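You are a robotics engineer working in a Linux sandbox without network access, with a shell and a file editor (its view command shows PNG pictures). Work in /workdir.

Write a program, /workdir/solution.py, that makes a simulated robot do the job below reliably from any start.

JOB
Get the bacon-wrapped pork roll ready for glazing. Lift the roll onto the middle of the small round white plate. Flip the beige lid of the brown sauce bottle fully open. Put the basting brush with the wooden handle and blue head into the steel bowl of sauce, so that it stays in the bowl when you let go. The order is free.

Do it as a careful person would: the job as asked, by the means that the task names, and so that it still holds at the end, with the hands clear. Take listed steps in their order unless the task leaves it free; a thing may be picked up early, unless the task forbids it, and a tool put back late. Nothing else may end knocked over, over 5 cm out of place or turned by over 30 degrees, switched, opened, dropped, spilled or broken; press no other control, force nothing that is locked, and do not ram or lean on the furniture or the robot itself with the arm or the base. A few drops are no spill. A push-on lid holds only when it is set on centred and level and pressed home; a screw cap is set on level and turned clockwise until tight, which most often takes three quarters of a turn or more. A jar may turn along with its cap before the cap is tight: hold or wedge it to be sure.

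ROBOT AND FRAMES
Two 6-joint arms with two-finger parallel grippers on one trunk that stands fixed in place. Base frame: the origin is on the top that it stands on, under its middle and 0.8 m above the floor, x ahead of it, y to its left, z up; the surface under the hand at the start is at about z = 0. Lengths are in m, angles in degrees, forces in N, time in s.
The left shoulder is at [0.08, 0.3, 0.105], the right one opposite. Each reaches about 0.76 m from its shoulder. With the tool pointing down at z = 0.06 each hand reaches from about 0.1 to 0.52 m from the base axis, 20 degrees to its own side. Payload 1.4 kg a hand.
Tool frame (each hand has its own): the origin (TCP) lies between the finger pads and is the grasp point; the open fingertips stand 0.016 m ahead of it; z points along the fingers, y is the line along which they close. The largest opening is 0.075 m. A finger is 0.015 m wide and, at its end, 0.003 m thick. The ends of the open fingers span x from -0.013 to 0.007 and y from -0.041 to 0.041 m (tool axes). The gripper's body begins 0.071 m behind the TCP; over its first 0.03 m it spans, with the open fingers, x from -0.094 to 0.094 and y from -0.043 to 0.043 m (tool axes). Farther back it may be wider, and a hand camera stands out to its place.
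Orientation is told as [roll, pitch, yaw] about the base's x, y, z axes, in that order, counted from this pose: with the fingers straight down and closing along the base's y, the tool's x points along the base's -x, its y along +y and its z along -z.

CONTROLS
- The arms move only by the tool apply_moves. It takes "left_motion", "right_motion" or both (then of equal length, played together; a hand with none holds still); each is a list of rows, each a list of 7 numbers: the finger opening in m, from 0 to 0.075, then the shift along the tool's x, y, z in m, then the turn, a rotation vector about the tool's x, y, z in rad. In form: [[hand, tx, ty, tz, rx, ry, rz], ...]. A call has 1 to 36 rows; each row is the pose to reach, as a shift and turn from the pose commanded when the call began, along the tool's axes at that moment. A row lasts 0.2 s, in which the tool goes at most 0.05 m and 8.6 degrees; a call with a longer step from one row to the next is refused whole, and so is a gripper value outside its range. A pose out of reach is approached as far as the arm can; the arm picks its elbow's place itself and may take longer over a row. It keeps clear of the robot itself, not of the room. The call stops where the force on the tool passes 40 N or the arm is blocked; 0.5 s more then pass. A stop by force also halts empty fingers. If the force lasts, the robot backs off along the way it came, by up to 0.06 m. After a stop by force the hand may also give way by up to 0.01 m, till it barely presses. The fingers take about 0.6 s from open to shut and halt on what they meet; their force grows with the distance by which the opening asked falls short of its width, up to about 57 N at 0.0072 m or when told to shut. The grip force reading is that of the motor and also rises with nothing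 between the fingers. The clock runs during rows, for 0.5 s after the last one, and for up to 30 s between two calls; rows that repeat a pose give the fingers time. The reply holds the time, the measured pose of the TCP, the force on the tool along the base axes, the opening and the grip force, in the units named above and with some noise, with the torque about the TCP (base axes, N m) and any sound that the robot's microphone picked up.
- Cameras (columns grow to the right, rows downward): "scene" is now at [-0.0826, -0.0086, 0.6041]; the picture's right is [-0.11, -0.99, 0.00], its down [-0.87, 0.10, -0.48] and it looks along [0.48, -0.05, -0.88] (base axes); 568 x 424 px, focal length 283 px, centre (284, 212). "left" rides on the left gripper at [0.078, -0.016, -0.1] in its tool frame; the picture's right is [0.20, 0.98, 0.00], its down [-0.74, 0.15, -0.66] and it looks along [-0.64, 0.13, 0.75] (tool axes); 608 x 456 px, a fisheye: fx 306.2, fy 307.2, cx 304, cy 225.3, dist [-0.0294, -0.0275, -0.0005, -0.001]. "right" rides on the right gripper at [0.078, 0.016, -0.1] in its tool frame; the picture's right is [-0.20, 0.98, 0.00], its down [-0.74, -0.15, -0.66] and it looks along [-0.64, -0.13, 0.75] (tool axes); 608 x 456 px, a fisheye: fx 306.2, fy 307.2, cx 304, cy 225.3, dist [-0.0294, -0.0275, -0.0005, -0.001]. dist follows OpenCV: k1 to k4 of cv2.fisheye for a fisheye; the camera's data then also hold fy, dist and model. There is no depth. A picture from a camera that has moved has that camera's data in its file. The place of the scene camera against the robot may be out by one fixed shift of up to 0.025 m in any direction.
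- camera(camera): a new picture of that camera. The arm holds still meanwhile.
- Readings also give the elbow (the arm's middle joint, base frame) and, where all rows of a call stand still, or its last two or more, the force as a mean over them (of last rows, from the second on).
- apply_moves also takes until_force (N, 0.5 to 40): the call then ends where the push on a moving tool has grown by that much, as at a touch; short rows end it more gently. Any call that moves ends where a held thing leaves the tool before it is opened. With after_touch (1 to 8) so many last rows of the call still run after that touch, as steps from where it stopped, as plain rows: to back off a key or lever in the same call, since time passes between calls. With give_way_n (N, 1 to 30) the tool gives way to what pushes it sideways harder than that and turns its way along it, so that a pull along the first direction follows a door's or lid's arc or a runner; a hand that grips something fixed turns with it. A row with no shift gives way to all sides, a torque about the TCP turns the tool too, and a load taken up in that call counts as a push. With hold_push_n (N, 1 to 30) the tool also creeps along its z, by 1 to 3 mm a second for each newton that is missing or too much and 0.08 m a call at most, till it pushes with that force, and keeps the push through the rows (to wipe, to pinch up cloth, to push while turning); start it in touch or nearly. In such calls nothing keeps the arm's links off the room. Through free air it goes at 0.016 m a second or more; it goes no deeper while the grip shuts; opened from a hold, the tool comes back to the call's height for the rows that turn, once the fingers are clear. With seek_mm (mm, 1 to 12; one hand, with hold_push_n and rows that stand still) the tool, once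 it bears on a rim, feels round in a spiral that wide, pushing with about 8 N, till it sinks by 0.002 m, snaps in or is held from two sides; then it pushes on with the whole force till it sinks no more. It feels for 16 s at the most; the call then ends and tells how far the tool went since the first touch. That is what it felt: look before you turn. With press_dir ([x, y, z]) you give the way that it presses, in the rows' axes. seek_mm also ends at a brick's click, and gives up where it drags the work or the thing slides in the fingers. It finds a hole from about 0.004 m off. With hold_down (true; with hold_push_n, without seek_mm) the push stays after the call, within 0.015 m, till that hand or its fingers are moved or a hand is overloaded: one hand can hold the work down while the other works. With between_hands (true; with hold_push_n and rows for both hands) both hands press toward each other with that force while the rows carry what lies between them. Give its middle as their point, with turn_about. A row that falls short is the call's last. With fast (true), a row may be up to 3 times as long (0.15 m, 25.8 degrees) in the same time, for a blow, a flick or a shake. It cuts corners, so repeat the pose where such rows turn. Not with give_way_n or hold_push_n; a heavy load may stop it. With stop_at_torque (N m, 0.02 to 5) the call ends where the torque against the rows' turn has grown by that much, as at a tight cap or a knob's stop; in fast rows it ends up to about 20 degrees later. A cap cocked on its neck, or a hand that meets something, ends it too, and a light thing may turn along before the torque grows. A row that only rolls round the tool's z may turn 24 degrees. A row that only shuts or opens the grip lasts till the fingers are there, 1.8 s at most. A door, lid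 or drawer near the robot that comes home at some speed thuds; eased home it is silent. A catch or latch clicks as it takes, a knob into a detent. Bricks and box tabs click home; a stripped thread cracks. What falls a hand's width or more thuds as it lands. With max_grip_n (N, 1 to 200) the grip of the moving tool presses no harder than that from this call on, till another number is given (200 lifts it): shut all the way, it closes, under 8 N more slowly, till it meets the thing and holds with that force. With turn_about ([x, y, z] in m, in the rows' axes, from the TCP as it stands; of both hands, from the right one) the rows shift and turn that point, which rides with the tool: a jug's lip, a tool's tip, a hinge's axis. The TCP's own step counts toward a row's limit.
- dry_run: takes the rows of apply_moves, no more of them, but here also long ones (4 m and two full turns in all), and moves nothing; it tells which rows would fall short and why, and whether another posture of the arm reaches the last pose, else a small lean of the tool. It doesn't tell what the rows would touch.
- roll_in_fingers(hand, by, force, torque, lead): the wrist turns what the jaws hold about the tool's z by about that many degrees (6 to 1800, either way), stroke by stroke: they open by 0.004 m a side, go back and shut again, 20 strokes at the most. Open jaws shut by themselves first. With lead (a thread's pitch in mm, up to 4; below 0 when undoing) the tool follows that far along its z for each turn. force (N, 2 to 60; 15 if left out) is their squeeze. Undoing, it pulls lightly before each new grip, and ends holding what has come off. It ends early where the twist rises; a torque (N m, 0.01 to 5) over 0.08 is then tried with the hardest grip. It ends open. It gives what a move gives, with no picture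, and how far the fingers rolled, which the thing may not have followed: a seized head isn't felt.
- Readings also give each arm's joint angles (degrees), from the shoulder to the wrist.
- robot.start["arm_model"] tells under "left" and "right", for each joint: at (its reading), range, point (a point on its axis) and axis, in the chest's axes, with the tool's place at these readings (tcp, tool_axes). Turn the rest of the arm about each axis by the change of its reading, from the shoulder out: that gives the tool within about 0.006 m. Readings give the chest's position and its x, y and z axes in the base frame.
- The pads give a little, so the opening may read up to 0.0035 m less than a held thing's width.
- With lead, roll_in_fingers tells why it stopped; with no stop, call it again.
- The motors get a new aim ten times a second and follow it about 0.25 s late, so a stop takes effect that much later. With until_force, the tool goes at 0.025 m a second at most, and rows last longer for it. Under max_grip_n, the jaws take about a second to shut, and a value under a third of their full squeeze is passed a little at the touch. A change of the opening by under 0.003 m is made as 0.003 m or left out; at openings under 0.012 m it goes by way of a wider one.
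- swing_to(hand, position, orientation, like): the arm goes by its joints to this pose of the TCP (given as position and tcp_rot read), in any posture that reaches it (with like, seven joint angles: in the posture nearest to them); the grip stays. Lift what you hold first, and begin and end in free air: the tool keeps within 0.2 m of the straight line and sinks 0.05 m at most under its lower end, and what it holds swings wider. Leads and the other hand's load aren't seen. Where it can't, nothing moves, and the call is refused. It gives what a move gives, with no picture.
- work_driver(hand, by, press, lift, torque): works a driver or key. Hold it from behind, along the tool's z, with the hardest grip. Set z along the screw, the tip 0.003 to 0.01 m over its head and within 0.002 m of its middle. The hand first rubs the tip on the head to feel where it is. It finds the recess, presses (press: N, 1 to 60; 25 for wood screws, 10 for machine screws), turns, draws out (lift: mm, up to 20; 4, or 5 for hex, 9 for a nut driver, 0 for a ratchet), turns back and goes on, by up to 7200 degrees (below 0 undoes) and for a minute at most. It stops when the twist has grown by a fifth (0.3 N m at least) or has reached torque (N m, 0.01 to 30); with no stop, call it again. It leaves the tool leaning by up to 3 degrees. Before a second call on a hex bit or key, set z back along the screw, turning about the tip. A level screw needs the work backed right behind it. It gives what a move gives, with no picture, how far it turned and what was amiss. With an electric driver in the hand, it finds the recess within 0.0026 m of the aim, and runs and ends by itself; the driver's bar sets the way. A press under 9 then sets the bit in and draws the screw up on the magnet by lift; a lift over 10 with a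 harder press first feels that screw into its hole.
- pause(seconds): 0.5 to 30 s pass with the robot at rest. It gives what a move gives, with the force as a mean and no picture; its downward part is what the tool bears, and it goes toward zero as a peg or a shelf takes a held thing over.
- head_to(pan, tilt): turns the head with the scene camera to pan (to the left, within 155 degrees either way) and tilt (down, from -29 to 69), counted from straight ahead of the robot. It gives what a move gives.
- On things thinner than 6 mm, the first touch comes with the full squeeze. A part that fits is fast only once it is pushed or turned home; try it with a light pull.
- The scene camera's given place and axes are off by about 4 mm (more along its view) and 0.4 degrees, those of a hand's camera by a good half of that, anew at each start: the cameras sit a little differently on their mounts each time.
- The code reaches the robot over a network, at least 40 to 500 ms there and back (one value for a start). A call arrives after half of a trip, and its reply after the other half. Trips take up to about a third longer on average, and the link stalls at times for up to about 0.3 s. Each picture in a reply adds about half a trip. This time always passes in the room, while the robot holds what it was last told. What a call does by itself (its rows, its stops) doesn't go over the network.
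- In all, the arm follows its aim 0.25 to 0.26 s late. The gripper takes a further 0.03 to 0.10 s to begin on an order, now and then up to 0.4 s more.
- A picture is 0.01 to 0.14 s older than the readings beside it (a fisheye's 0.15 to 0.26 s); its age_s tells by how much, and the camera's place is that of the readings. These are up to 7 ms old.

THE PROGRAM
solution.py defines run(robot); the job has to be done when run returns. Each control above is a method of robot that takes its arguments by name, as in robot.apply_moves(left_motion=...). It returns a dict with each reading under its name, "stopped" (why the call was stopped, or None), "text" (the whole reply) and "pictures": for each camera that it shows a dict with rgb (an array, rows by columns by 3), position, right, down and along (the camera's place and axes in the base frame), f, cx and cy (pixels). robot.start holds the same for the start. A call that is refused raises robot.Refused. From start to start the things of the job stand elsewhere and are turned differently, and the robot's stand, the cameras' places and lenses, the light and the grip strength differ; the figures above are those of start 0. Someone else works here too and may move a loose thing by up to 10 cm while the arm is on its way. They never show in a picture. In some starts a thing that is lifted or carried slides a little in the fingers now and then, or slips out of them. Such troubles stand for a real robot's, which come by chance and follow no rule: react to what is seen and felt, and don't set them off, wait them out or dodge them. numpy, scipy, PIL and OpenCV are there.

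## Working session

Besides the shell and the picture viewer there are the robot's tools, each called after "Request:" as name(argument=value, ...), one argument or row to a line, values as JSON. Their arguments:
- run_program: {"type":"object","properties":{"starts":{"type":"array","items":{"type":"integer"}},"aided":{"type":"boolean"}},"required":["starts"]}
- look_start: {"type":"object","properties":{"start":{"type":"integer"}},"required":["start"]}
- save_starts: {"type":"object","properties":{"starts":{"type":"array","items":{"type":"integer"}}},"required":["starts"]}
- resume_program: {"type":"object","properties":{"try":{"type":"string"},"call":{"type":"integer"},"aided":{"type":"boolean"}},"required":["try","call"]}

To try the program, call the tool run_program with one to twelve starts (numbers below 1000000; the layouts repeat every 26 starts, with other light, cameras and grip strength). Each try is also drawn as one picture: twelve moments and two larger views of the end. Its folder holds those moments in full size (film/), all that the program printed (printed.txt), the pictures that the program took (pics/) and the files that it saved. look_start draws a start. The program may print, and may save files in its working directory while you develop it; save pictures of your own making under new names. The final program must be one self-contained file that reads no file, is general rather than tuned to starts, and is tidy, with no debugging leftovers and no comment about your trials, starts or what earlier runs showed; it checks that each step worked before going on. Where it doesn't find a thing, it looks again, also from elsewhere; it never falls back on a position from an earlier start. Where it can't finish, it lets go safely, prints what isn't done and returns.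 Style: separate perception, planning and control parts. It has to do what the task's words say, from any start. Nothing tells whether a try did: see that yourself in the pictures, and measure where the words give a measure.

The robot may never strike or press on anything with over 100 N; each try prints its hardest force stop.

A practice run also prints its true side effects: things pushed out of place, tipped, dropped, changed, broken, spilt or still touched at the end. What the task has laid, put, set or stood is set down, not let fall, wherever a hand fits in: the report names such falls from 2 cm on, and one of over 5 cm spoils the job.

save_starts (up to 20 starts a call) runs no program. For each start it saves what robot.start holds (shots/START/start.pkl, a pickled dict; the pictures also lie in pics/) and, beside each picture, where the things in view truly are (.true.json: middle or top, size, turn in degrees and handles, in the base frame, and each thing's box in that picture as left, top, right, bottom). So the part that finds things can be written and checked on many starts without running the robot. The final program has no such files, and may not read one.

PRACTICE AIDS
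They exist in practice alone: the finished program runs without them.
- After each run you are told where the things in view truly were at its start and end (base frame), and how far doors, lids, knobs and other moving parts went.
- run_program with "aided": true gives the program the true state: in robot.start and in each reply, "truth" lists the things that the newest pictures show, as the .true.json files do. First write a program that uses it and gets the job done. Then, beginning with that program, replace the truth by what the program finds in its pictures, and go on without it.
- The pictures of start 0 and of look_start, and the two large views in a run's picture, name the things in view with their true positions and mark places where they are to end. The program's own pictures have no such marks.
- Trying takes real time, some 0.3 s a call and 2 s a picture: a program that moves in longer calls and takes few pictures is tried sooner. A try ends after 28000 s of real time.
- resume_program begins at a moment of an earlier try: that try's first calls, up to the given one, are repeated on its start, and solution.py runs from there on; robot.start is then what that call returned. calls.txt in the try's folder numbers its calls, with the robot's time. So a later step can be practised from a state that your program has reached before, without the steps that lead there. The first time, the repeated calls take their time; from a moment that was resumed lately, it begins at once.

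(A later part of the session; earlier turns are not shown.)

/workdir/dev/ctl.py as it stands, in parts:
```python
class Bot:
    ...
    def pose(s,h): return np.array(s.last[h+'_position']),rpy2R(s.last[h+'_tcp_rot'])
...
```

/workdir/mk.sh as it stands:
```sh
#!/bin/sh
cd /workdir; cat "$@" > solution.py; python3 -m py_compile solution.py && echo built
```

View /workdir/view/a.png

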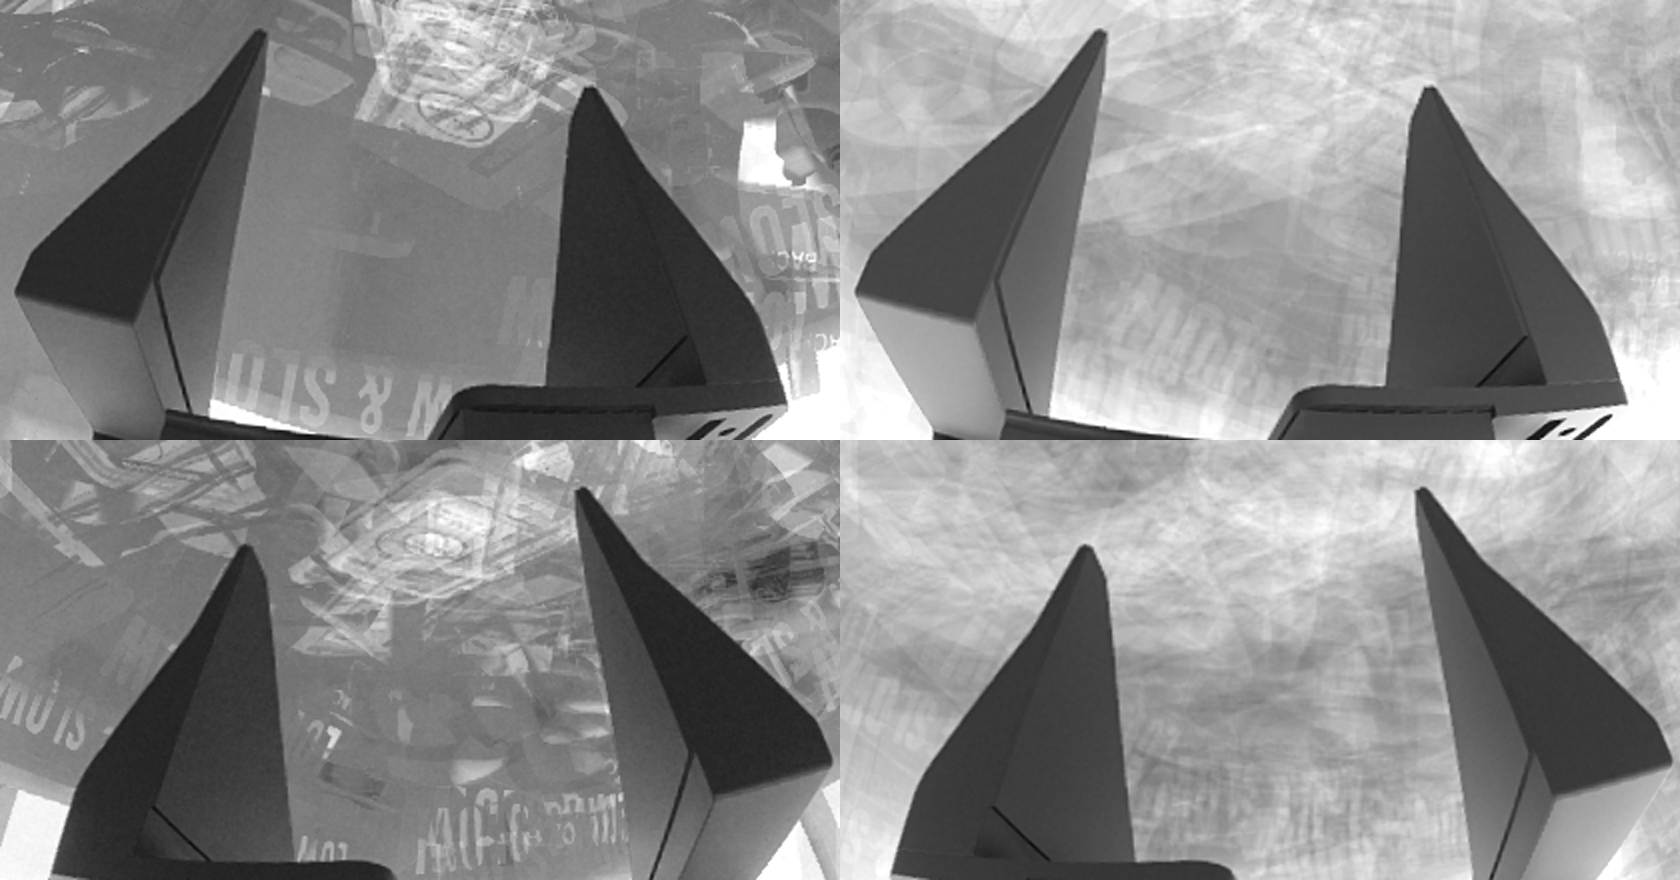

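```bash
mkdir -p /workdir/src; cd /workdir; cat > src/1_geometry.py <<'E'
"""Roll onto the plate, brush into the sauce bowl, sauce lid flipped open.

Parts: geometry, calibration, perception, control, planning, the three jobs.
Poses are (position, rotation matrix) in the base frame; m, N and degrees.
"""
import cv2
import numpy as np
from scipy import ndimage
from scipy.optimize import least_squares
from scipy.spatial.transform import Rotation

HANDS = ("left", "right")
UP = np.array([0.0, 0.0, 1.0])
TOOL_DOWN = np.diag([-1.0, 1.0, -1.0])
FULL_OPENING = 0.075
TIP_AHEAD = 0.016


class Trouble(Exception):
    """A step cannot be carried on as planned."""


# ---------------------------------------------------------------------------
# Geometry
# ---------------------------------------------------------------------------

def unit(v):
    v = np.asarray(v, float)
    return v / np.maximum(np.linalg.norm(v, axis=-1, keepdims=True), 1e-12)


def turn(axis, degrees):
    return cv2.Rodrigues(unit(axis) * np.radians(degrees))[0]


def angle_between(rot_a, rot_b):
    return np.degrees(np.arccos(np.clip((np.trace(rot_a.T @ rot_b) - 1) / 2, -1, 1)))


def wrap(degrees, period=360.0):
    return (degrees + period / 2) % period - period / 2


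def heading(v):
    return np.degrees(np.arctan2(v[1], v[0]))


def level(degrees):
    """The horizontal unit vector with that heading."""
    return np.array([np.cos(np.radians(degrees)), np.sin(np.radians(degrees)), 0.0])


def at_height(p, z):
    return np.array([p[0], p[1], z], float)


def flat_distance(a, b):
    return float(np.hypot(a[0] - b[0], a[1] - b[1]))


def pointing(azimuth, dip, spin=0.0):
    """Tool rotation with the fingers toward `azimuth` and `dip` below the horizontal."""
    return turn(UP, azimuth) @ turn([0, 1, 0], dip - 90) @ TOOL_DOWN @ turn(UP, spin)


def circle(centre, radius, count):
    a = np.linspace(0, 2 * np.pi, count, endpoint=False)
    return np.asarray(centre) + radius * np.c_[np.cos(a), np.sin(a), np.zeros(count)]


def straight(start, end, step, degrees):
    """Evenly spaced poses after `start` up to `end`."""
    spin = Rotation.from_matrix(start[1].T @ end[1]).as_rotvec()
    count = max(np.linalg.norm(end[0] - start[0]) / step,
                np.degrees(np.linalg.norm(spin)) / degrees)
    count = max(1, int(np.ceil(count)))
    return [(start[0] + (end[0] - start[0]) * k / count,
             start[1] @ cv2.Rodrigues(spin * k / count)[0]) for k in range(1, count + 1)]


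class Chain:
    """Kinematics of one arm."""

    JOINTS = [0, 1, 3, 4, 5, 6]

    def __init__(self, start, hand):
        model = start["arm_model"][hand]
        chest = np.array(start["chest position"])
        axes = np.array(start["chest axes"]).T
        self.reference = np.array(model["at"])[self.JOINTS]
        self.low, self.high = np.array(model["range"])[self.JOINTS].T
        self.points = np.array(model["point"])[self.JOINTS] @ axes.T + chest
        self.axes = unit(np.array(model["axis"])[self.JOINTS] @ axes.T)
        self.tcp = axes @ model["tcp"] + chest
        self.tool = Rotation.from_matrix(axes @ np.array(model["tool_axes"]).T).as_matrix()

    def links(self, q):
        """The tool's pose, and a point on each joint's axis with that axis."""
        rot, shift = np.eye(3), np.zeros(3)
        points, axes = [], []
        for point, axis, angle in zip(self.points, self.axes, np.radians(q - self.reference)):
            points.append(rot @ point + shift)
            axes.append(rot @ axis)
            step = cv2.Rodrigues(axis * angle)[0]
            shift = shift + rot @ (point - step @ point)
            rot = rot @ step
        return rot @ self.tcp + shift, rot @ self.tool, np.array(points), np.array(axes)

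    def forward(self, q):
        return self.links(q)[:2]

    def inverse(self, pose, q):
        """The joint angles nearest to `q` that give `pose`, limits aside; None if out of reach."""
        for _ in range(40):
            p, rot, points, axes = self.links(q)
            error = np.r_[pose[0] - p, 0.2 * cv2.Rodrigues(pose[1] @ rot.T)[0].ravel()]
            if np.linalg.norm(error) < 5e-5:
                return q
            jac = np.vstack([np.cross(axes, p - points).T, 0.2 * axes.T])
            step = np.degrees(np.linalg.solve(jac.T @ jac + 2e-5 * np.eye(6), jac.T @ error))
            q = q + step * min(1.0, 20 / np.abs(step).max())
        return None

    def slack(self, q):
        """Degrees to the nearest joint limit."""
        return float(np.min(np.minimum(q - self.low, self.high - q)))


class View:
    """A picture with its camera's model and pose."""

    def __init__(self, picture, pose=None):
        self.rgb = np.asarray(picture["rgb"])
        self.focal = np.array([picture["f"], picture.get("fy", picture["f"])], float)
        self.centre = np.array([picture["cx"], picture["cy"]]) - 0.5
        self.dist = picture["dist"] if picture.get("model") == "fisheye" else None
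        axes = np.column_stack([picture["right"], picture["down"], picture["along"]])
        told = np.array(picture["position"], float), Rotation.from_matrix(axes).as_matrix()
        self.position, self.rot = told if pose is None else pose
        self.usable = np.ones(self.rgb.shape[:2], bool)
        if self.dist is not None:
            rows, cols = np.indices(self.usable.shape)
            self.usable = np.hypot(cols - self.centre[0], rows - self.centre[1]) < 0.96 * self.focal[0]

    def _bend(self, theta):
        k, t = self.dist, theta * theta
        return theta * (1 + t * (k[0] + t * (k[1] + t * (k[2] + t * k[3]))))

    def pixels_of_local(self, p):
        if self.dist is None:
            return p[..., :2] / np.maximum(p[..., 2:], 1e-4) * self.focal + self.centre
        r = np.maximum(np.hypot(p[..., 0], p[..., 1]), 1e-9)
        theta = np.arctan2(r, p[..., 2])
        bent = np.where(theta < 1.4, self._bend(theta), 4.0)
        return p[..., :2] * (bent / r)[..., None] * self.focal + self.centre

    def local_rays(self, pixels):
        m = (np.asarray(pixels, float) - self.centre) / self.focal
        if self.dist is None:
            return unit(np.concatenate([m, np.ones_like(m[..., :1])], -1))
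        r = np.maximum(np.linalg.norm(m, axis=-1, keepdims=True), 1e-9)
        table = np.linspace(0, 1.4, 700)
        theta = np.interp(r, self._bend(table), table)
        return np.concatenate([m * np.sin(theta) / r, np.cos(theta)], -1)

    def pixels(self, points):
        return self.pixels_of_local((np.asarray(points, float) - self.position) @ self.rot)

    def rays(self, pixels):
        return self.local_rays(pixels) @ self.rot.T

    def on_height(self, pixels, z):
        rays = self.rays(pixels)
        return self.position + rays * (z - self.position[2]) / rays[..., 2:]

    def sees(self, pixels):
        col, row = np.moveaxis(np.round(np.clip(pixels, -9, 9999)).astype(int), -1, 0)
        height, width = self.usable.shape
        inside = (col >= 1) & (col < width - 1) & (row >= 1) & (row < height - 1)
        return inside & self.usable[np.clip(row, 0, height - 1), np.clip(col, 0, width - 1)]

E
cat > src/2_calibration.py <<'E'

# ---------------------------------------------------------------------------
# Calibration: joint offsets and camera mounts, from the hands' own pictures
# ---------------------------------------------------------------------------

VISIBLE_TIP = np.array([0.0020, 0.0388, 0.0165])
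MATCHES_PER_PAIR = 40


def read_pose(reply, hand):
    rot = Rotation.from_euler("xyz", reply[hand + "_tcp_rot"], degrees=True).as_matrix()
    return np.array(reply[hand + "_position"], float), rot @ TOOL_DOWN


class HandModel:
    """Where a hand and its camera truly are, given the motor readings."""

    SPREAD = np.array([1.2, 1.2, 1.2, 3, 2, 4, 0.004, 0.004, 0.004, 0.3, 0.3, 0.3])

    def __init__(self, start, hand):
        self.hand = hand
        self.chain = Chain(start, hand)
        self.lens = View(start["pictures"][hand])
        p, rot = read_pose(start, hand)
        self.told_mount = rot.T @ (self.lens.position - p), rot.T @ self.lens.rot
        self.errors = np.zeros(12)

    @property
    def offsets(self):
        return self.errors[:6]

    def motor_angles(self, reply):
        q = np.array(reply[self.hand + "_joint angles"])[Chain.JOINTS]
        finer = self.chain.inverse(read_pose(reply, self.hand), q)
        return q if finer is None or np.abs(finer - q).max() > 1 else finer

    def tool_pose(self, q):
        return self.chain.forward(q + self.offsets)

    def mount(self):
        return (self.told_mount[0] + self.errors[6:9],
                self.told_mount[1] @ cv2.Rodrigues(np.radians(self.errors[9:]))[0])

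    def camera_pose(self, q):
        (p, rot), (place, axes) = self.tool_pose(q), self.mount()
        return p + rot @ place, rot @ axes

    def pixels_of_tool(self, points):
        place, axes = self.mount()
        return self.lens.pixels_of_local((np.asarray(points) - place) @ axes)

    def tip_pixels(self):
        return self.pixels_of_tool([VISIBLE_TIP * [1, -1, 1], VISIBLE_TIP])

    def gripper_mask(self, opening):
        """Pixels that the hand's own fingers and body may cover."""
        mask = np.zeros(self.lens.usable.shape, np.uint8)
        outline = np.array([[0.006, -0.002, 0.019], [0.006, 0.005, 0.019], [-0.012, -0.002, 0.016],
                            [0.014, 0.012, -0.010], [0.027, 0.028, -0.045], [0.027, -0.002, -0.045],
                            [-0.045, -0.002, -0.065], [0.010, 0.032, -0.085], [0.010, -0.002, -0.085]])
        for side in (-1, 1):
            finger = (outline + [0, opening / 2, 0]) * [1, side, 1]
            hull = cv2.convexHull(np.round(self.pixels_of_tool(finger)).astype(np.int32))
            cv2.fillConvexPoly(mask, hull, 1)
        mask[int(self.pixels_of_tool([-0.045, 0, -0.055])[1]):] = 1
        return mask.astype(bool)


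def find_fingertips(greys, expected):
    """Pixels of the two open fingertips: what stays dark in all of a hand's pictures."""
    stack = np.percentile(greys, 80, axis=0).astype(np.float32)
    tips = []
    for (col, row), lean in zip(np.round(expected).astype(int), (0.25, -0.25)):
        corner = np.array([col - 30, row - 25])
        patch = stack[corner[1]:corner[1] + 65, corner[0]:corner[0] + 60]
        patch = cv2.resize(patch, None, fx=4, fy=4, interpolation=cv2.INTER_CUBIC)
        dark = np.percentile(patch[-100:], 6)
        bright = np.percentile(patch[:60], 25)
        labels, count = ndimage.label(patch < (dark + bright) / 2)
        if count == 0 or bright < 1.3 * dark:
            return None
        rows, cols = np.nonzero(labels == np.argmax(np.bincount(labels.ravel())[1:]) + 1)
        reach = lean * cols - rows
        end = reach > reach.max() - 6
        tips.append(corner + (np.array([cols[end].mean(), rows[end].mean()]) + 0.5) / 4 - 0.5)
    tips = np.array(tips)
    return tips if np.abs(tips - expected).max() < 20 else None


class Calibration:
    """Fits both hand models to features seen from several postures."""

    def __init__(self, models):
        self.models = models
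        self.sift = cv2.SIFT_create(1200, contrastThreshold=0.015)
        self.shots = []
        self.pairs = []

    def add(self, hand, q, view):
        grey = cv2.cvtColor(view.rgb, cv2.COLOR_RGB2GRAY)
        keys, codes = self.sift.detectAndCompute(grey, view.usable.astype(np.uint8))
        if len(keys) < 30:
            return
        rays = view.local_rays(np.array([key.pt for key in keys]) - 0.25)
        for index, other in enumerate(self.shots):
            ours, theirs = self._match(rays, codes, other["rays"], other["codes"])
            if len(ours):
                self.pairs.append((len(self.shots), index, ours, theirs))
        self.shots.append({"hand": hand, "q": q, "grey": grey, "rays": rays, "codes": codes})

    @staticmethod
    def _match(rays_a, codes_a, rays_b, codes_b):
        found = np.array([(best.queryIdx, best.trainIdx) for best, second
                          in cv2.BFMatcher().knnMatch(codes_a, codes_b, 2)
                          if best.distance < 0.72 * second.distance])
        if len(found) < 20:
            return [], []
        a, b = rays_a[found[:, 0]], rays_b[found[:, 1]]
        _, inliers = cv2.findEssentialMat(a[:, :2] / a[:, 2:], b[:, :2] / b[:, 2:], np.eye(3),
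                                          cv2.RANSAC, 0.999, 0.004)
        if inliers is None or inliers.sum() < 16:
            return [], []
        keep = np.flatnonzero(inliers)
        keep = keep[np.unique(np.linspace(0, len(keep) - 1, MATCHES_PER_PAIR).astype(int))]
        return a[keep], b[keep]

    def solve(self):
        """Updates the models; returns the median misfit in pixels."""
        if len(self.pairs) < 8:
            return np.inf
        first = np.concatenate([[pair[0]] * len(pair[2]) for pair in self.pairs])
        second = np.concatenate([[pair[1]] * len(pair[2]) for pair in self.pairs])
        rays_a = np.vstack([pair[2] for pair in self.pairs])
        rays_b = np.vstack([pair[3] for pair in self.pairs])
        tips = {}
        for hand, model in self.models.items():
            greys = [shot["grey"] for shot in self.shots if shot["hand"] == hand]
            found = find_fingertips(greys, model.tip_pixels()) if len(greys) > 3 else None
            if found is not None:
                tips[hand] = found

        def misfit(x):
            for model, errors in zip(self.models.values(), x.reshape(-1, 12)):
                model.errors = errors * model.SPREAD
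            poses = [self.models[shot["hand"]].camera_pose(shot["q"]) for shot in self.shots]
            places, rots = (np.array(part) for part in zip(*poses))
            a = np.einsum("nij,nj->ni", rots[first], rays_a)
            b = np.einsum("nij,nj->ni", rots[second], rays_b)
            base = places[second] - places[first]
            normal_a, normal_b = np.cross(base, a), np.cross(base, b)
            scale = np.sqrt((normal_a ** 2 + normal_b ** 2).sum(1) + 1e-12)
            return self.models["left"].lens.focal[0] * (normal_a * b).sum(1) / scale

        def residuals(x, softness):
            off = misfit(x)
            robust = np.sign(off) * softness * np.sqrt(np.log1p((off / softness) ** 2))
            anchors = [8 * (self.models[hand].tip_pixels() - seen).ravel()
                       for hand, seen in tips.items()]
            return np.concatenate([robust, 3 * x, *anchors])

        x = np.concatenate([model.errors / model.SPREAD for model in self.models.values()])
        for softness in (6.0, 1.0):
            x = least_squares(residuals, x, args=(softness,), max_nfev=15, ftol=1e-4).x
        return float(np.median(np.abs(misfit(x))))

E
cat > dev/t_cal.py <<'E'
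import pickle,time
for f in ('1_geometry','2_calibration'): exec(open(f'/workdir/src/{f}.py').read())
np.set_printoptions(precision=4,suppress=True,linewidth=170)
load=lambda s:pickle.load(open(f'/workdir/shots/{s}/start.pkl','rb'))
ims=[]
for s in range(3):
    st=load(s)
    for idx in (range(0,7),range(7,14),range(14,21)):
        t=time.time(); M={h:HandModel(st,h) for h in HANDS}; C=Calibration(M)
        for h in HANDS:
            for i in idx:
                r=pickle.load(open(f'/workdir/runs/004_start{s}/{h}{i:02d}.pkl','rb')); v=View(r['pictures'][h]); v.usable&=~M[h].gripper_mask(.075); C.add(h,M[h].motor_angles(r),v)
            if s==0 and idx[0]==0: ims.append(np.where(v.usable[...,None],v.rgb,v.rgb//2+np.array([0,100,0],np.uint8))[:,:,::-1])
        e=C.solve(); print(s,len(C.pairs),round(e,2),*[np.r_[M[h].errors[:6],M[h].errors[6:9]*1000].round(1) for h in HANDS],round(time.time()-t,1))
cv2.imwrite('/workdir/view/a.png',np.hstack(ims))
E
python3 dev/t_cal.py
```

```text
0 47 0.44 [ 0.6  0.5 -0.5  3.5  0.2  1.4 -5.9 -1.3  0.4] [ 0.3  1.  -0.2  3.3  1.5 -6.5 -2.7  0.9  4.7] 5.1
0 39 0.52 [ 0.7  0.6 -0.2  3.1 -0.1  1.1 -6.  -1.2 -0.5] [ 0.1 -0.   0.5  4.1  1.6 -6.5 -2.4  1.2  5.1] 4.4
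0 34 0.55 [ 0.3  0.3  0.3  3.   0.1  1.6 -5.6 -0.7  0.4] [ 0.5  1.4 -1.1  4.5  2.  -6.2 -2.5  0.6  4.7] 4.0
1 68 0.43 [ 0.5  0.6 -1.3  2.  -0.6  0.9 -5.5  1.7  4.1] [-1.   0.6 -0.2  3.2  0.   3.6 -3.9 -2.   2. ] 4.3
1 45 0.5 [ 0.6  0.8 -0.4  0.9 -1.1  0.5 -6.   1.9  3.9] [-1.4  0.3  0.4  3.2 -0.   4.  -4.3 -1.6  1.9] 4.4
1 27 0.57 [ 0.  -0.1 -0.1  1.  -0.7  1.1 -5.5  1.9  4.6] [-0.6 -0.1  0.   3.9 -0.   3.1 -4.3 -2.1  2.3] 5.2
2 73 0.46 [ 1.1  0.6 -0.7 -0.4  1.5  1.  -3.7  1.9 -1.4] [-0.6  1.  -0.2  0.8  0.7 -5.4 -4.7  0.2  3.1] 3.3
2 48 0.43 [ 1.1  1.1 -0.4 -1.2  0.9  0.6 -2.3 -0.3 -4. ] [-0.8  0.1  0.   1.7  0.9 -5.4 -4.7  0.2  2.7] 3.5
2 36 0.55 [ 1.   0.6 -0.3 -0.7  0.9  0.7 -3.9  1.7 -0.6] [-1.4  0.7 -0.7  2.1  1.1 -5.7 -4.5 -0.4  2.8] 4.5
```

View /workdir/view/a.png

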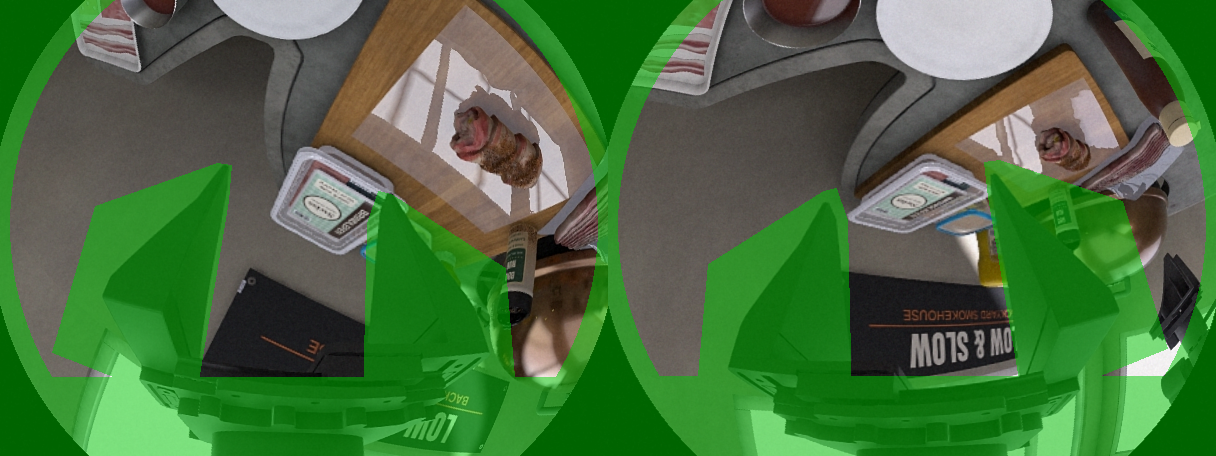

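```bash
cd /workdir; python3 - <<'E'
import pickle
for f in ('1_geometry','2_calibration'): exec(open(f'/workdir/src/{f}.py').read())
np.set_printoptions(precision=1,suppress=True,linewidth=170)
load=lambda s:pickle.load(open(f'/workdir/shots/{s}/start.pkl','rb'))
for h,sg in (('left',-1),('right',1)):
    T=[]
    for s in range(26):
        st=load(s); M=HandModel(st,h); M.told_mount=(np.array([.0781,.0162*sg,-.1007]),M.told_mount[1])
        g=st['pictures'][h]['rgb'].max(2); t=find_fingertips([g],M.tip_pixels()-[0,5])
        if t is not None: T.append(t.ravel())
    T=np.array(T); m=np.median(T,0); ok=np.abs(T-m).max(1)<9; print(h,len(T),ok.sum(),m,T[ok].mean(0),T[ok].std(0))
    d=M.lens.local_rays(T[ok].mean(0).reshape(2,2))@M.told_mount[1].T; p=M.told_mount[0]
    print(((p+d*((.016-p[2])/d[:,2:]))*1000).round(1))
E
```

```text
left 26 24 [220.6 166.4 385.5 195.2] [220.2 166.2 385.4 195. ] [4.  3.2 3.  2.7]
[[  5.1 -39.1  16. ]
 [  5.   39.2  16. ]]
right 11 11 [223.4 197.6 387.5 167.5] [222.8 197.  387.8 167.6] [1.8 2.7 2.3 2.8]
[[  3.9 -38.7  16. ]
 [  4.4  39.8  16. ]]
```

```bash
cd /workdir; sed -i 's/^VISIBLE_TIP = .*/VISIBLE_TIP = np.array([0.0046, 0.0391, 0.016])/' src/2_calibration.py
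cat > src/4_control.py <<'E'

# ---------------------------------------------------------------------------
# Control: moves in true poses, gripping, pictures
# ---------------------------------------------------------------------------

MAX_ROWS = 36
BRISK = (0.036, 7.5)
GENTLE = (0.015, 4.0)
SLOW = (0.005, 2.0)


class Rig:
    """The robot with its newest readings."""

    def __init__(self, robot):
        self.robot = robot
        self.reply = robot.start
        self.models = {hand: HandModel(robot.start, hand) for hand in HANDS}
        self.arms = {hand: Arm(self, hand) for hand in HANDS}

    def call(self, control, **arguments):
        try:
            reply = getattr(self.robot, control)(**arguments)
        except self.robot.Refused as refusal:
            raise Trouble(f"{control} was refused: {refusal}") from refusal
        self.reply = {**self.reply, **reply}
        return reply

    def picture(self, camera):
        return self.call("camera", camera=camera)["pictures"][camera]


class Arm:
    """One arm. Its poses are true ones: the calibrated offsets are taken out here."""

    def __init__(self, rig, hand):
        self.rig = rig
        self.hand = hand
        self.model = rig.models[hand]
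        self.chain = self.model.chain
        self.base = self.chain.points[0]
        self.aim = self.model.motor_angles(rig.reply)
        self.grip = min(FULL_OPENING, self.opening)
        self.grip_limit = 200

    @property
    def angles(self):
        return self.model.motor_angles(self.rig.reply)

    @property
    def pose(self):
        return self.model.tool_pose(self.angles)

    @property
    def target(self):
        """The pose last commanded."""
        return self.model.tool_pose(self.aim)

    @property
    def opening(self):
        return self.rig.reply[self.hand + "_gripper_width"]

    @property
    def force(self):
        return np.array(self.rig.reply[self.hand + "_contact_force"])

    def azimuth(self, point):
        return heading(np.asarray(point) - self.base)

    def solve(self, pose, near=None, slack=1.5):
        """Motor angles for a true pose; None where the joints do not allow it."""
        q = self.chain.inverse(pose, (self.aim if near is None else near) + self.model.offsets)
        if q is None or self.chain.slack(q - self.model.offsets) < slack:
            return None
        return q - self.model.offsets

    def solve_all(self, poses, near=None, slack=1.5):
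        path = []
        for pose in poses:
            near = self.solve(pose, near, slack)
            if near is None:
                return None
            path.append(near)
        return path

    def joint_path(self, start, end, pace=BRISK):
        """Motor angles from `start` to `end`, so close together that `pace` is kept."""
        for count in range(1, 200):
            path = [start + (end - start) * k / count for k in range(count + 1)]
            poses = [self.chain.forward(q) for q in path]
            if all(np.linalg.norm(a[0] - b[0]) < pace[0] and angle_between(a[1], b[1]) < pace[1]
                   for a, b in zip(poses, poses[1:])):
                break
        return path[1:]

    def play(self, path, grip=None, rest=0, **options):
        """Runs motor angles as rows. Returns why the robot stopped early, or None."""
        if grip is not None:
            self.grip = float(np.clip(grip, 0, FULL_OPENING))
        path = list(path) + [path[-1]] * rest
        for begin in range(0, len(path), MAX_ROWS):
            part = path[begin:begin + MAX_ROWS]
            origin, axes = self.chain.forward(self.aim)
            rows = [[self.grip, *(axes.T @ (p - origin)).tolist(),
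                     *cv2.Rodrigues(axes.T @ rot)[0].ravel().tolist()]
                    for p, rot in map(self.chain.forward, part)]
            reply = self.rig.call("apply_moves", **{self.hand + "_motion": rows}, **options)
            self.aim = part[-1]
            if reply["stopped"]:
                self.aim = self.angles
                return reply["stopped"]
        return None

    def follow(self, poses, **options):
        path = self.solve_all(poses, slack=0.0)
        if path is None:
            raise Trouble(f"the {self.hand} arm cannot reach along its path")
        return self.play(path, **options)

    def line(self, position, rot=None, pace=GENTLE, **options):
        start = self.target
        end = np.asarray(position, float), start[1] if rot is None else rot
        return self.follow(straight(start, end, *pace), **options)

    def shift(self, by, **options):
        return self.line(self.target[0] + by, **options)

    def resync(self):
        """In free air the arm rests at its aim; a wide gap means the aim was lost track of."""
        (p, rot), (q, other) = self.pose, self.target
        if np.linalg.norm(p - q) > 0.006 or angle_between(rot, other) > 2:
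            self.aim = self.angles

    def set_grip(self, opening, force=200, rest=1):
        return self.play([self.aim], grip=opening, rest=rest, max_grip_n=force)

    def look(self):
        picture = self.rig.picture(self.hand)
        view = View(picture, self.model.camera_pose(self.angles))
        view.usable &= ~self.model.gripper_mask(self.opening)
        return view

E
cat > dev/rec.py <<'E'

# ---- dev only
import pickle, os, json
np.set_printoptions(precision=4,suppress=True,linewidth=170)
_play=Arm.play
def _p(self,path,grip=None,rest=0,**o):
    why=_play(self,path,grip,rest,**o); r=self.rig.reply
    if VERB[0]: print(f"{self.hand[0]} t{r['clock']} aim",self.target[0].round(4),'err',((self.pose[0]-self.target[0])*1000).round(1),'F',self.force,'w',self.opening,r[self.hand+'_finger_force'],why or '',*[l for l in r['text'].split('\n') if 'sound' in l or 'hear' in l])
    return why
Arm.play=_p; VERB=[True]
_look=Arm.look; _n=[0]
def _l(self):
    v=_look(self); _n[0]+=1
    pickle.dump(dict(rgb=v.rgb,usable=v.usable,pic={k:x for k,x in self.rig.reply['pictures'][self.hand].items() if k!='rgb'},pose=(v.position,v.rot),tool=self.pose,hand=self.hand,q=self.angles,truth=self.rig.reply.get('truth'),t=self.rig.reply['clock']),open(f'v{_n[0]:03d}.pkl','wb'))
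    return v
Arm.look=_l
def truth(rig,name,key=None):
    for t in rig.reply.get('truth') or []:
        if t['name']==name and (key is None or key in t): return t
def swing(arm,p,R,**o):
    q=arm.solve((np.array(p,float),R))
    if q is None: print('UNREACH',arm.hand,p); return
    return arm.play(arm.joint_path(arm.aim,q),**o)
SURVEY=[((.36,.30,.25),0,66,0),((.40,.25,.22),-25,70,35),((.30,.22,.30),-15,55,-35),((.27,.16,.31),-45,50,10),((.36,.12,.30),-45,58,-25),((.22,.27,.27),-10,62,40),((.25,.33,.22),-20,72,-10)]
def calibrate(rig):
    C=Calibration(rig.models); VERB[0]=False
    for h,s in (('left',1),('right',-1)):
        a=rig.arms[h]
        for p,az,dip,sp in SURVEY:
            swing(a,np.array(p)*[1,s,1],pointing(az*s,dip,sp*s),rest=1); v=a.look(); C.add(h,a.angles,v)
    print('cal',C.solve(),len(C.pairs),*[np.r_[m.errors[:6],m.errors[6:9]*1000].round(1) for m in rig.models.values()]); VERB[0]=True
    pickle.dump({h:m.errors for h,m in rig.models.items()},open('cal.pk','wb'))
E
cat > dev/e3.py <<'E'
def run(robot):
    rig=Rig(robot); calibrate(rig); L,R=rig.arms['left'],rig.arms['right']
    P=np.array([.36,0.02,.29])
    swing(R,P+[-.035,-.06,0.02],pointing(60,25),rest=1)
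    for g in (0.0,0.04):
        for sp in (0,45,90,-90):
            swing(L,P,pointing(-20,35,sp),grip=g,rest=2); R.look(); pickle.dump(L.pose,open(f'L{_n[0]:03d}.pk','wb'))
        L.look()
E
./mk.sh src/1_geometry.py src/2_calibration.py src/4_control.py dev/rec.py dev/e3.py
```

```text
built
```

Request:
run_program(
  starts=[0],
  aided=true,
)

```text
start 0: the program ran to its end; ended at 66 s after 45 calls; force stops 0; side effects: none; picture: runs/005_start0/film.png
truly, at the start (base frame, m): bacon-wrapped pork roll middle [0.438, 0.284, 0.043]; side plate top [0.38, -0.02, 0.006], turned -90.0 degrees; sauce flip lid middle [0.239, 0.1, 0.191], turned to -0.0 degrees (shut 0.0, open 150.0); pastry brush middle [0.251, -0.171, 0.022], turned -92.0 degrees; steel sauce bowl middle [0.44, -0.185, 0.026], turned -90.0 degrees; clear zip bag middle [0.466, 0.287, 0.02], its own corners [[0.355, 0.435, 0.02], [0.329, 0.163, 0.02], [0.578, 0.139, 0.02], [0.604, 0.411, 0.02]], 100% lying open; pounded pork cutlet middle [0.376, -0.386, 0.007]; ham slice middle [0.487, -0.337, 0.003], its own corners [[0.437, -0.287, 0.003], [0.437, -0.387, 0.003], [0.537, -0.387, 0.003], [0.537, -0.287, 0.003]], 100% lying open; white prep tray middle [0.485, -0.39, 0.008], turned -90.0 degrees; tongs middle [0.268, -0.386, 0.015], turned -90.0 degrees; slab of sliced bacon middle [0.354, 0.474, 0.026]; shaker flap middle [0.539, 0.442, 0.167], turned to 62.0 degrees (shut 0.0, open 130.0); black sifter cap middle [0.542, 0.448, 0.145], turned -90.0 degrees; barbecue rub shaker middle [0.542, 0.448, 0.086], turned -90.0 degrees; Swiss cheese slice middle [0.487, -0.445, 0.003], its own corners [[0.442, -0.4, 0.003], [0.442, -0.49, 0.003], [0.532, -0.49, 0.003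], [0.532, -0.4, 0.003]], 100% lying open; bamboo cutting board middle [0.59, 0.287, 0.01], turned -92.0 degrees
truly, at the end (base frame, m): bacon-wrapped pork roll middle [0.438, 0.284, 0.043]; side plate top [0.38, -0.02, 0.006], turned -90.0 degrees; sauce flip lid middle [0.239, 0.1, 0.191], turned to -0.0 degrees (shut 0.0, open 150.0); pastry brush middle [0.251, -0.171, 0.022], turned -92.0 degrees; steel sauce bowl middle [0.44, -0.185, 0.026], turned -90.0 degrees; barbecue sauce bottle middle [0.24, 0.1, 0.093], turned -90.0 degrees; side plate middle [0.38, -0.02, 0.01], turned -90.0 degrees; clear zip bag middle [0.466, 0.287, 0.02], its own corners [[0.355, 0.435, 0.02], [0.329, 0.163, 0.02], [0.578, 0.139, 0.02], [0.604, 0.411, 0.02]], 100% lying open; bamboo cutting board middle [0.59, 0.287, 0.01], turned -92.0 degrees
truly, parts that move: sauce flip lid turns from 0 (shut) to 150 (open) degrees: -0 at the start, -0 to -0 on the way, -0 at the end; shaker flap turns from 0 (shut) to 130 (open) degrees: 62 at the start, 62 to 62 on the way, 62 at the end
UNREACH left [0.22 0.27 0.27]
UNREACH right [ 0.22 -0.27  0.27]
cal 0.4397188442049638 40 [ 0.4  1.2  0.2  2.8  0.2  1.7 -2.4 -1.3 -0.9] [ 0.5  1.1  0.8  2.9  1.6 -6.   0.9  0.6  3.4]
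r t37.5 aim [ 0.325 -0.04   0.31 ] err [-0.1 -1.9 -1.9] F [0.9 2.  2.7] w 0.075 0.0 
l t41.3 aim [0.36 0.02 0.29] err [-2.9  2.  -0.7] F [-0.3  2.8 -3.2] w 0.0 41.1 
l t43.6 aim [0.36 0.02 0.29] err [3.  3.2 4.8] F [1.7 4.4 0.9] w 0.0 41.0 
l t45.3 aim [0.36 0.02 0.29] err [10.3 -1.  14.2] F [9.5 0.5 1.7] w 0.0 41.2 
l t51.2 aim [0.36 0.02 0.29] err [ -8.9   3.4 -14.5] F [-2.   0.7 -0.2] w 0.0 40.8 
l t54.8 aim [0.36 0.02 0.29] err [ 0.7  1.2 -0.5] F [-1.7  2.7 -2.8] w 0.04 0.0 
l t57.1 aim [0.36 0.02 0.29] err [ 0.6  2.4 -0.2] F [ 1.3 -1.6  3.5] w 0.04 0.0 
l t59.3 aim [0.36 0.02 0.29] err [10.4 -0.1 13.6] F [ 9.5 -2.6  6.3] w 0.04 0.0 
l t65.3 aim [0.36 0.02 0.29] err [ -6.7   4.9 -13.1] F [-2.4 -0.2 -2.1] w 0.04 0.0
```

```bash
cd /workdir; cat > dev/base.py <<'E'
import pickle,glob,sys,os,time,json
for f in sorted(glob.glob('/workdir/src/[123]_*.py')): exec(open(f).read())
np.set_printoptions(precision=4,suppress=True,linewidth=170)
load=lambda s:pickle.load(open(f'/workdir/shots/{s}/start.pkl','rb'))
def lv(run,n):
    d=pickle.load(open(f'/workdir/runs/{run}/v{n:03d}.pkl','rb')); v=View({**d['pic'],'rgb':d['rgb']},d['pose']); v.usable=d['usable']; v.d=d; return v
def grid(ims,n,out='/workdir/view/a.png'):
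    H=max(i.shape[0] for i in ims);W=max(i.shape[1] for i in ims)
    ims=[cv2.copyMakeBorder(np.ascontiguousarray(i if i.ndim==3 else np.dstack([i]*3)),0,H-i.shape[0],0,W-i.shape[1],0) for i in ims]
    while len(ims)%n: ims.append(ims[0]*0)
    cv2.imwrite(out,np.vstack([np.hstack(ims[i:i+n]) for i in range(0,len(ims),n)])[:,:,::-1])
def crop(v,P,half=60,k=3,pts=(),gain=1.0,flip=False):
    u=np.round(v.pixels(P)).astype(int); im=cv2.copyMakeBorder(v.rgb,400,400,400,400,0)[u[1]+400-half:u[1]+400+half,u[0]+400-half:u[0]+400+half]
    im=np.clip(cv2.resize(im,None,fx=k,fy=k,interpolation=cv2.INTER_CUBIC)*float(gain),0,255).astype(np.uint8)
    if len(pts):
        for x in v.pixels(np.array(pts)): cv2.circle(im,tuple(np.round((x-u+half+.5)*k-.5).astype(int).tolist()),1,(0,255,0),-1)
    return np.ascontiguousarray(im[::-1,::-1]) if flip else im
E
python3 - <<'E'
exec(open('/workdir/dev/base.py').read())
ims=[]
for n in (15,16,17,18,20,21,22,23):
    v=lv('005_start0',n); p,R=pickle.load(open(f'runs/005_start0/L{n:03d}.pk','rb'))
    g=0 if n<19 else .02
    pts=[p+R@[x,y,z] for z in (.016,0,-.02,-.04) for x,y in ((0,g),(0,-g))]
    ims.append(crop(v,p-R[:,2]*.03,100,2,pts,1.8,True))
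ims+= [cv2.resize(lv('005_start0',n).rgb[100:400,150:450],(400,400)) for n in (19,24)]
grid(ims,5)
E
```

```text
(no output)
```

View /workdir/view/a.png

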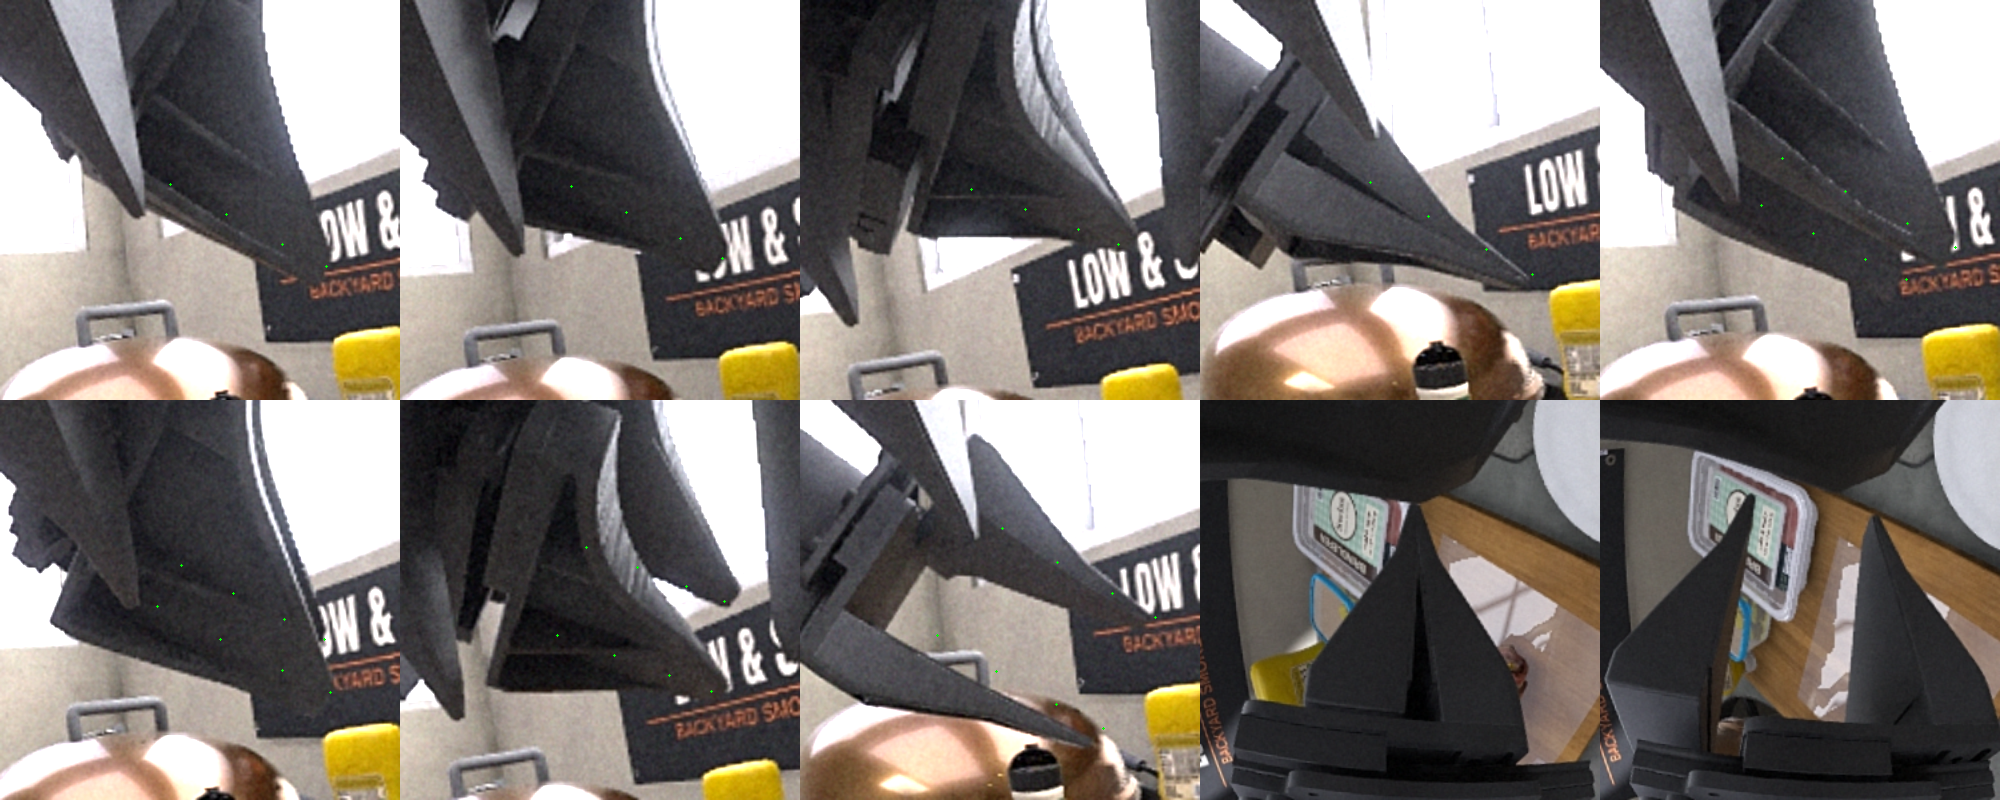

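```bash
cd /workdir; python3 - <<'E'
exec(open('/workdir/dev/base.py').read())
st=load(0)
for h,s in (('left',-1),('right',1)):
    K=Chain(st,h)
    for by in (0.1,0.05,0.0):
        out=[]
        for az in (30,45,60,75,90):
            o=''
            for dip in (0,10,20,30):
                sl=[]
                for P in ([.213,by,.18],[.225,by,.225],[.3,by,.215]):
                    R=pointing(az*s,dip,0); R=max((pointing(az*s,dip,sp) for sp in (90,-90)),key=lambda r:r[0,0])
                    q=K.inverse((np.array(P)-R[:,2]*.014,R),np.array([55,-20,130,0,90,0.])); sl.append(-99 if q is None else K.slack(q))
                o+=f'{min(sl):4.0f}'
            out.append(f'az{az}:{o}')
        print(h,by,'open',' '.join(out),q.round(0))
        out=[]
        for az in (45,60,75,90):
            o=''
            for dip in (10,20,30,40):
                sl=[]
                for back in (0,.07):
                    R=pointing(az*s,dip,0); q=K.inverse((np.array([.24,by,.115])+R[:,2]*(.005-back),R),np.array([55,-20,130,0,90,0.])); sl.append(-99 if q is None else K.slack(q))
                o+=f'{min(sl):4.0f}'
            out.append(f'az{az}:{o}')
        print(h,by,'hold',' '.join(out))
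E
```

```text
left 0.1 open az30:   2  15  27  37 az45:  -2   9  20  30 az60:  -2   8  17  15 az75:  -2   9  -0  -7 az90:  -2 -29 -38 -38 [  13.  -21.  120.   61.   32. -156.]
left 0.1 hold az45:  -5  12  22  31 az60:   4  13  23  32 az75:   8  18  27  35 az90:  -5  18  25  25
left 0.05 open az30:  10  21  30  39 az45:   2  13  23  34 az60:  -1   9  19  22 az75:  -2   8  11   5 az90:  -1   3 -12 -18 [  26.  -22.  122.   43.   39. -136.]
left 0.05 hold az45:   5  17  27  36 az60:   5  16  26  36 az75:   9  19  29  39 az90:  12  23  34  39
left 0.0 open az30:  20  25  31  39 az45:  11  19  29  39 az60:   5  13  23  26 az75:   2  11  16  12 az90:   4  12   1  -6 [  36.  -18.  122.   31.   46. -124.]
left 0.0 hold az45:   8  21  33  44 az60:   6  19  31  43 az75:   9  22  34  44 az90:  18  30  39  49
right 0.1 open az30:  24  26  32  39 az45:  27  34  39  43 az60:  24  29  30  31 az75:  19  25  22  20 az90:  19  19  12   6 [  51.   -4.  112.   18.   57. -112.]
right 0.1 hold az45:  24  36  48  62 az60:  19  31  44  58 az75:  19  31  44  59 az90:  26  38  50  60
right 0.05 open az30:  23  25  31  39 az45:  21  28  38  41 az60:  14  21  29  29 az75:  10  17  20  17 az90:  11  17   8   1 [  45.  -12.  118.   23.   52. -117.]
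right 0.05 hold az45:  15  27  40  53 az60:  11  23  37  50 az75:  13  25  38  52 az90:  21  33  45  56
right 0.0 open az30:  20  25  31  39 az45:  11  19  30  39 az60:   5  13  23  26 az75:   2  11  16  12 az90:   4  12   1  -6 [  36.  -18.  122.   31.   46. -124.]
right 0.0 hold az45:   8  21  33  44 az60:   6  19  31  43 az75:   9  22  34  44 az90:  18  30  39  49
```

```bash
cd /workdir; mkdir -p cal; cat >> dev/rec.py <<'E'
def quick_cal(rig):
    fn='/workdir/cal/%s_%s.pk'%tuple(rig.robot.start['head pan, tilt'])
    if os.path.exists(fn):
        for h,e in pickle.load(open(fn,'rb')).items(): rig.models[h].errors=e
    else:
        calibrate(rig)
        try: pickle.dump({h:m.errors for h,m in rig.models.items()},open(fn,'wb'))
        except Exception as e: print(e)
    for h,s in (('left',1),('right',-1)): swing(rig.arms[h],[.33,.3*s,.24],pointing(0,55))
def lid(rig):
    t=truth(rig,'sauce flip lid'); b=truth(rig,'barbecue sauce bottle')
    print('   lid',t and (t['now'],t['pivot'],t['axis']),b and (b['centre'],b['tilt']))
E
sed -i 's/((.22,.27,.27),-10,62,40)/((.25,.27,.26),-10,58,40)/' dev/rec.py
cp runs/005_start0/cal.pk cal/-6.3_61.2.pk
cat > dev/e4.py <<'E'
def run(robot):
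    B=np.array(truth(type('x',(),{'reply':robot.start}),'sauce flip lid')['centre'])*[1,1,0]+[.001,0,0]
    rig=Rig(robot); quick_cal(rig); L,R=rig.arms['left'],rig.arms['right']
    rot=max((pointing(70,12,sp) for sp in (90,-90)),key=lambda r:r[0,0])
    tip=B+[-.0255,.005,.181]; P=tip-rot@[.001,0,.016]
    swing(R,P-rot[:,2]*.06+[0,0,.06],rot,grip=0.0,rest=1,max_grip_n=15); R.look()
    R.line(P-rot[:,2]*.04,rest=1); R.look()
    R.line(P,rest=1); R.look(); lid(rig)
    for k in range(8):
        R.shift([0,0,.003],rest=2); R.look(); lid(rig)
E
./mk.sh src/1_geometry.py src/2_calibration.py src/4_control.py dev/rec.py dev/e4.py
```

```text
built
```

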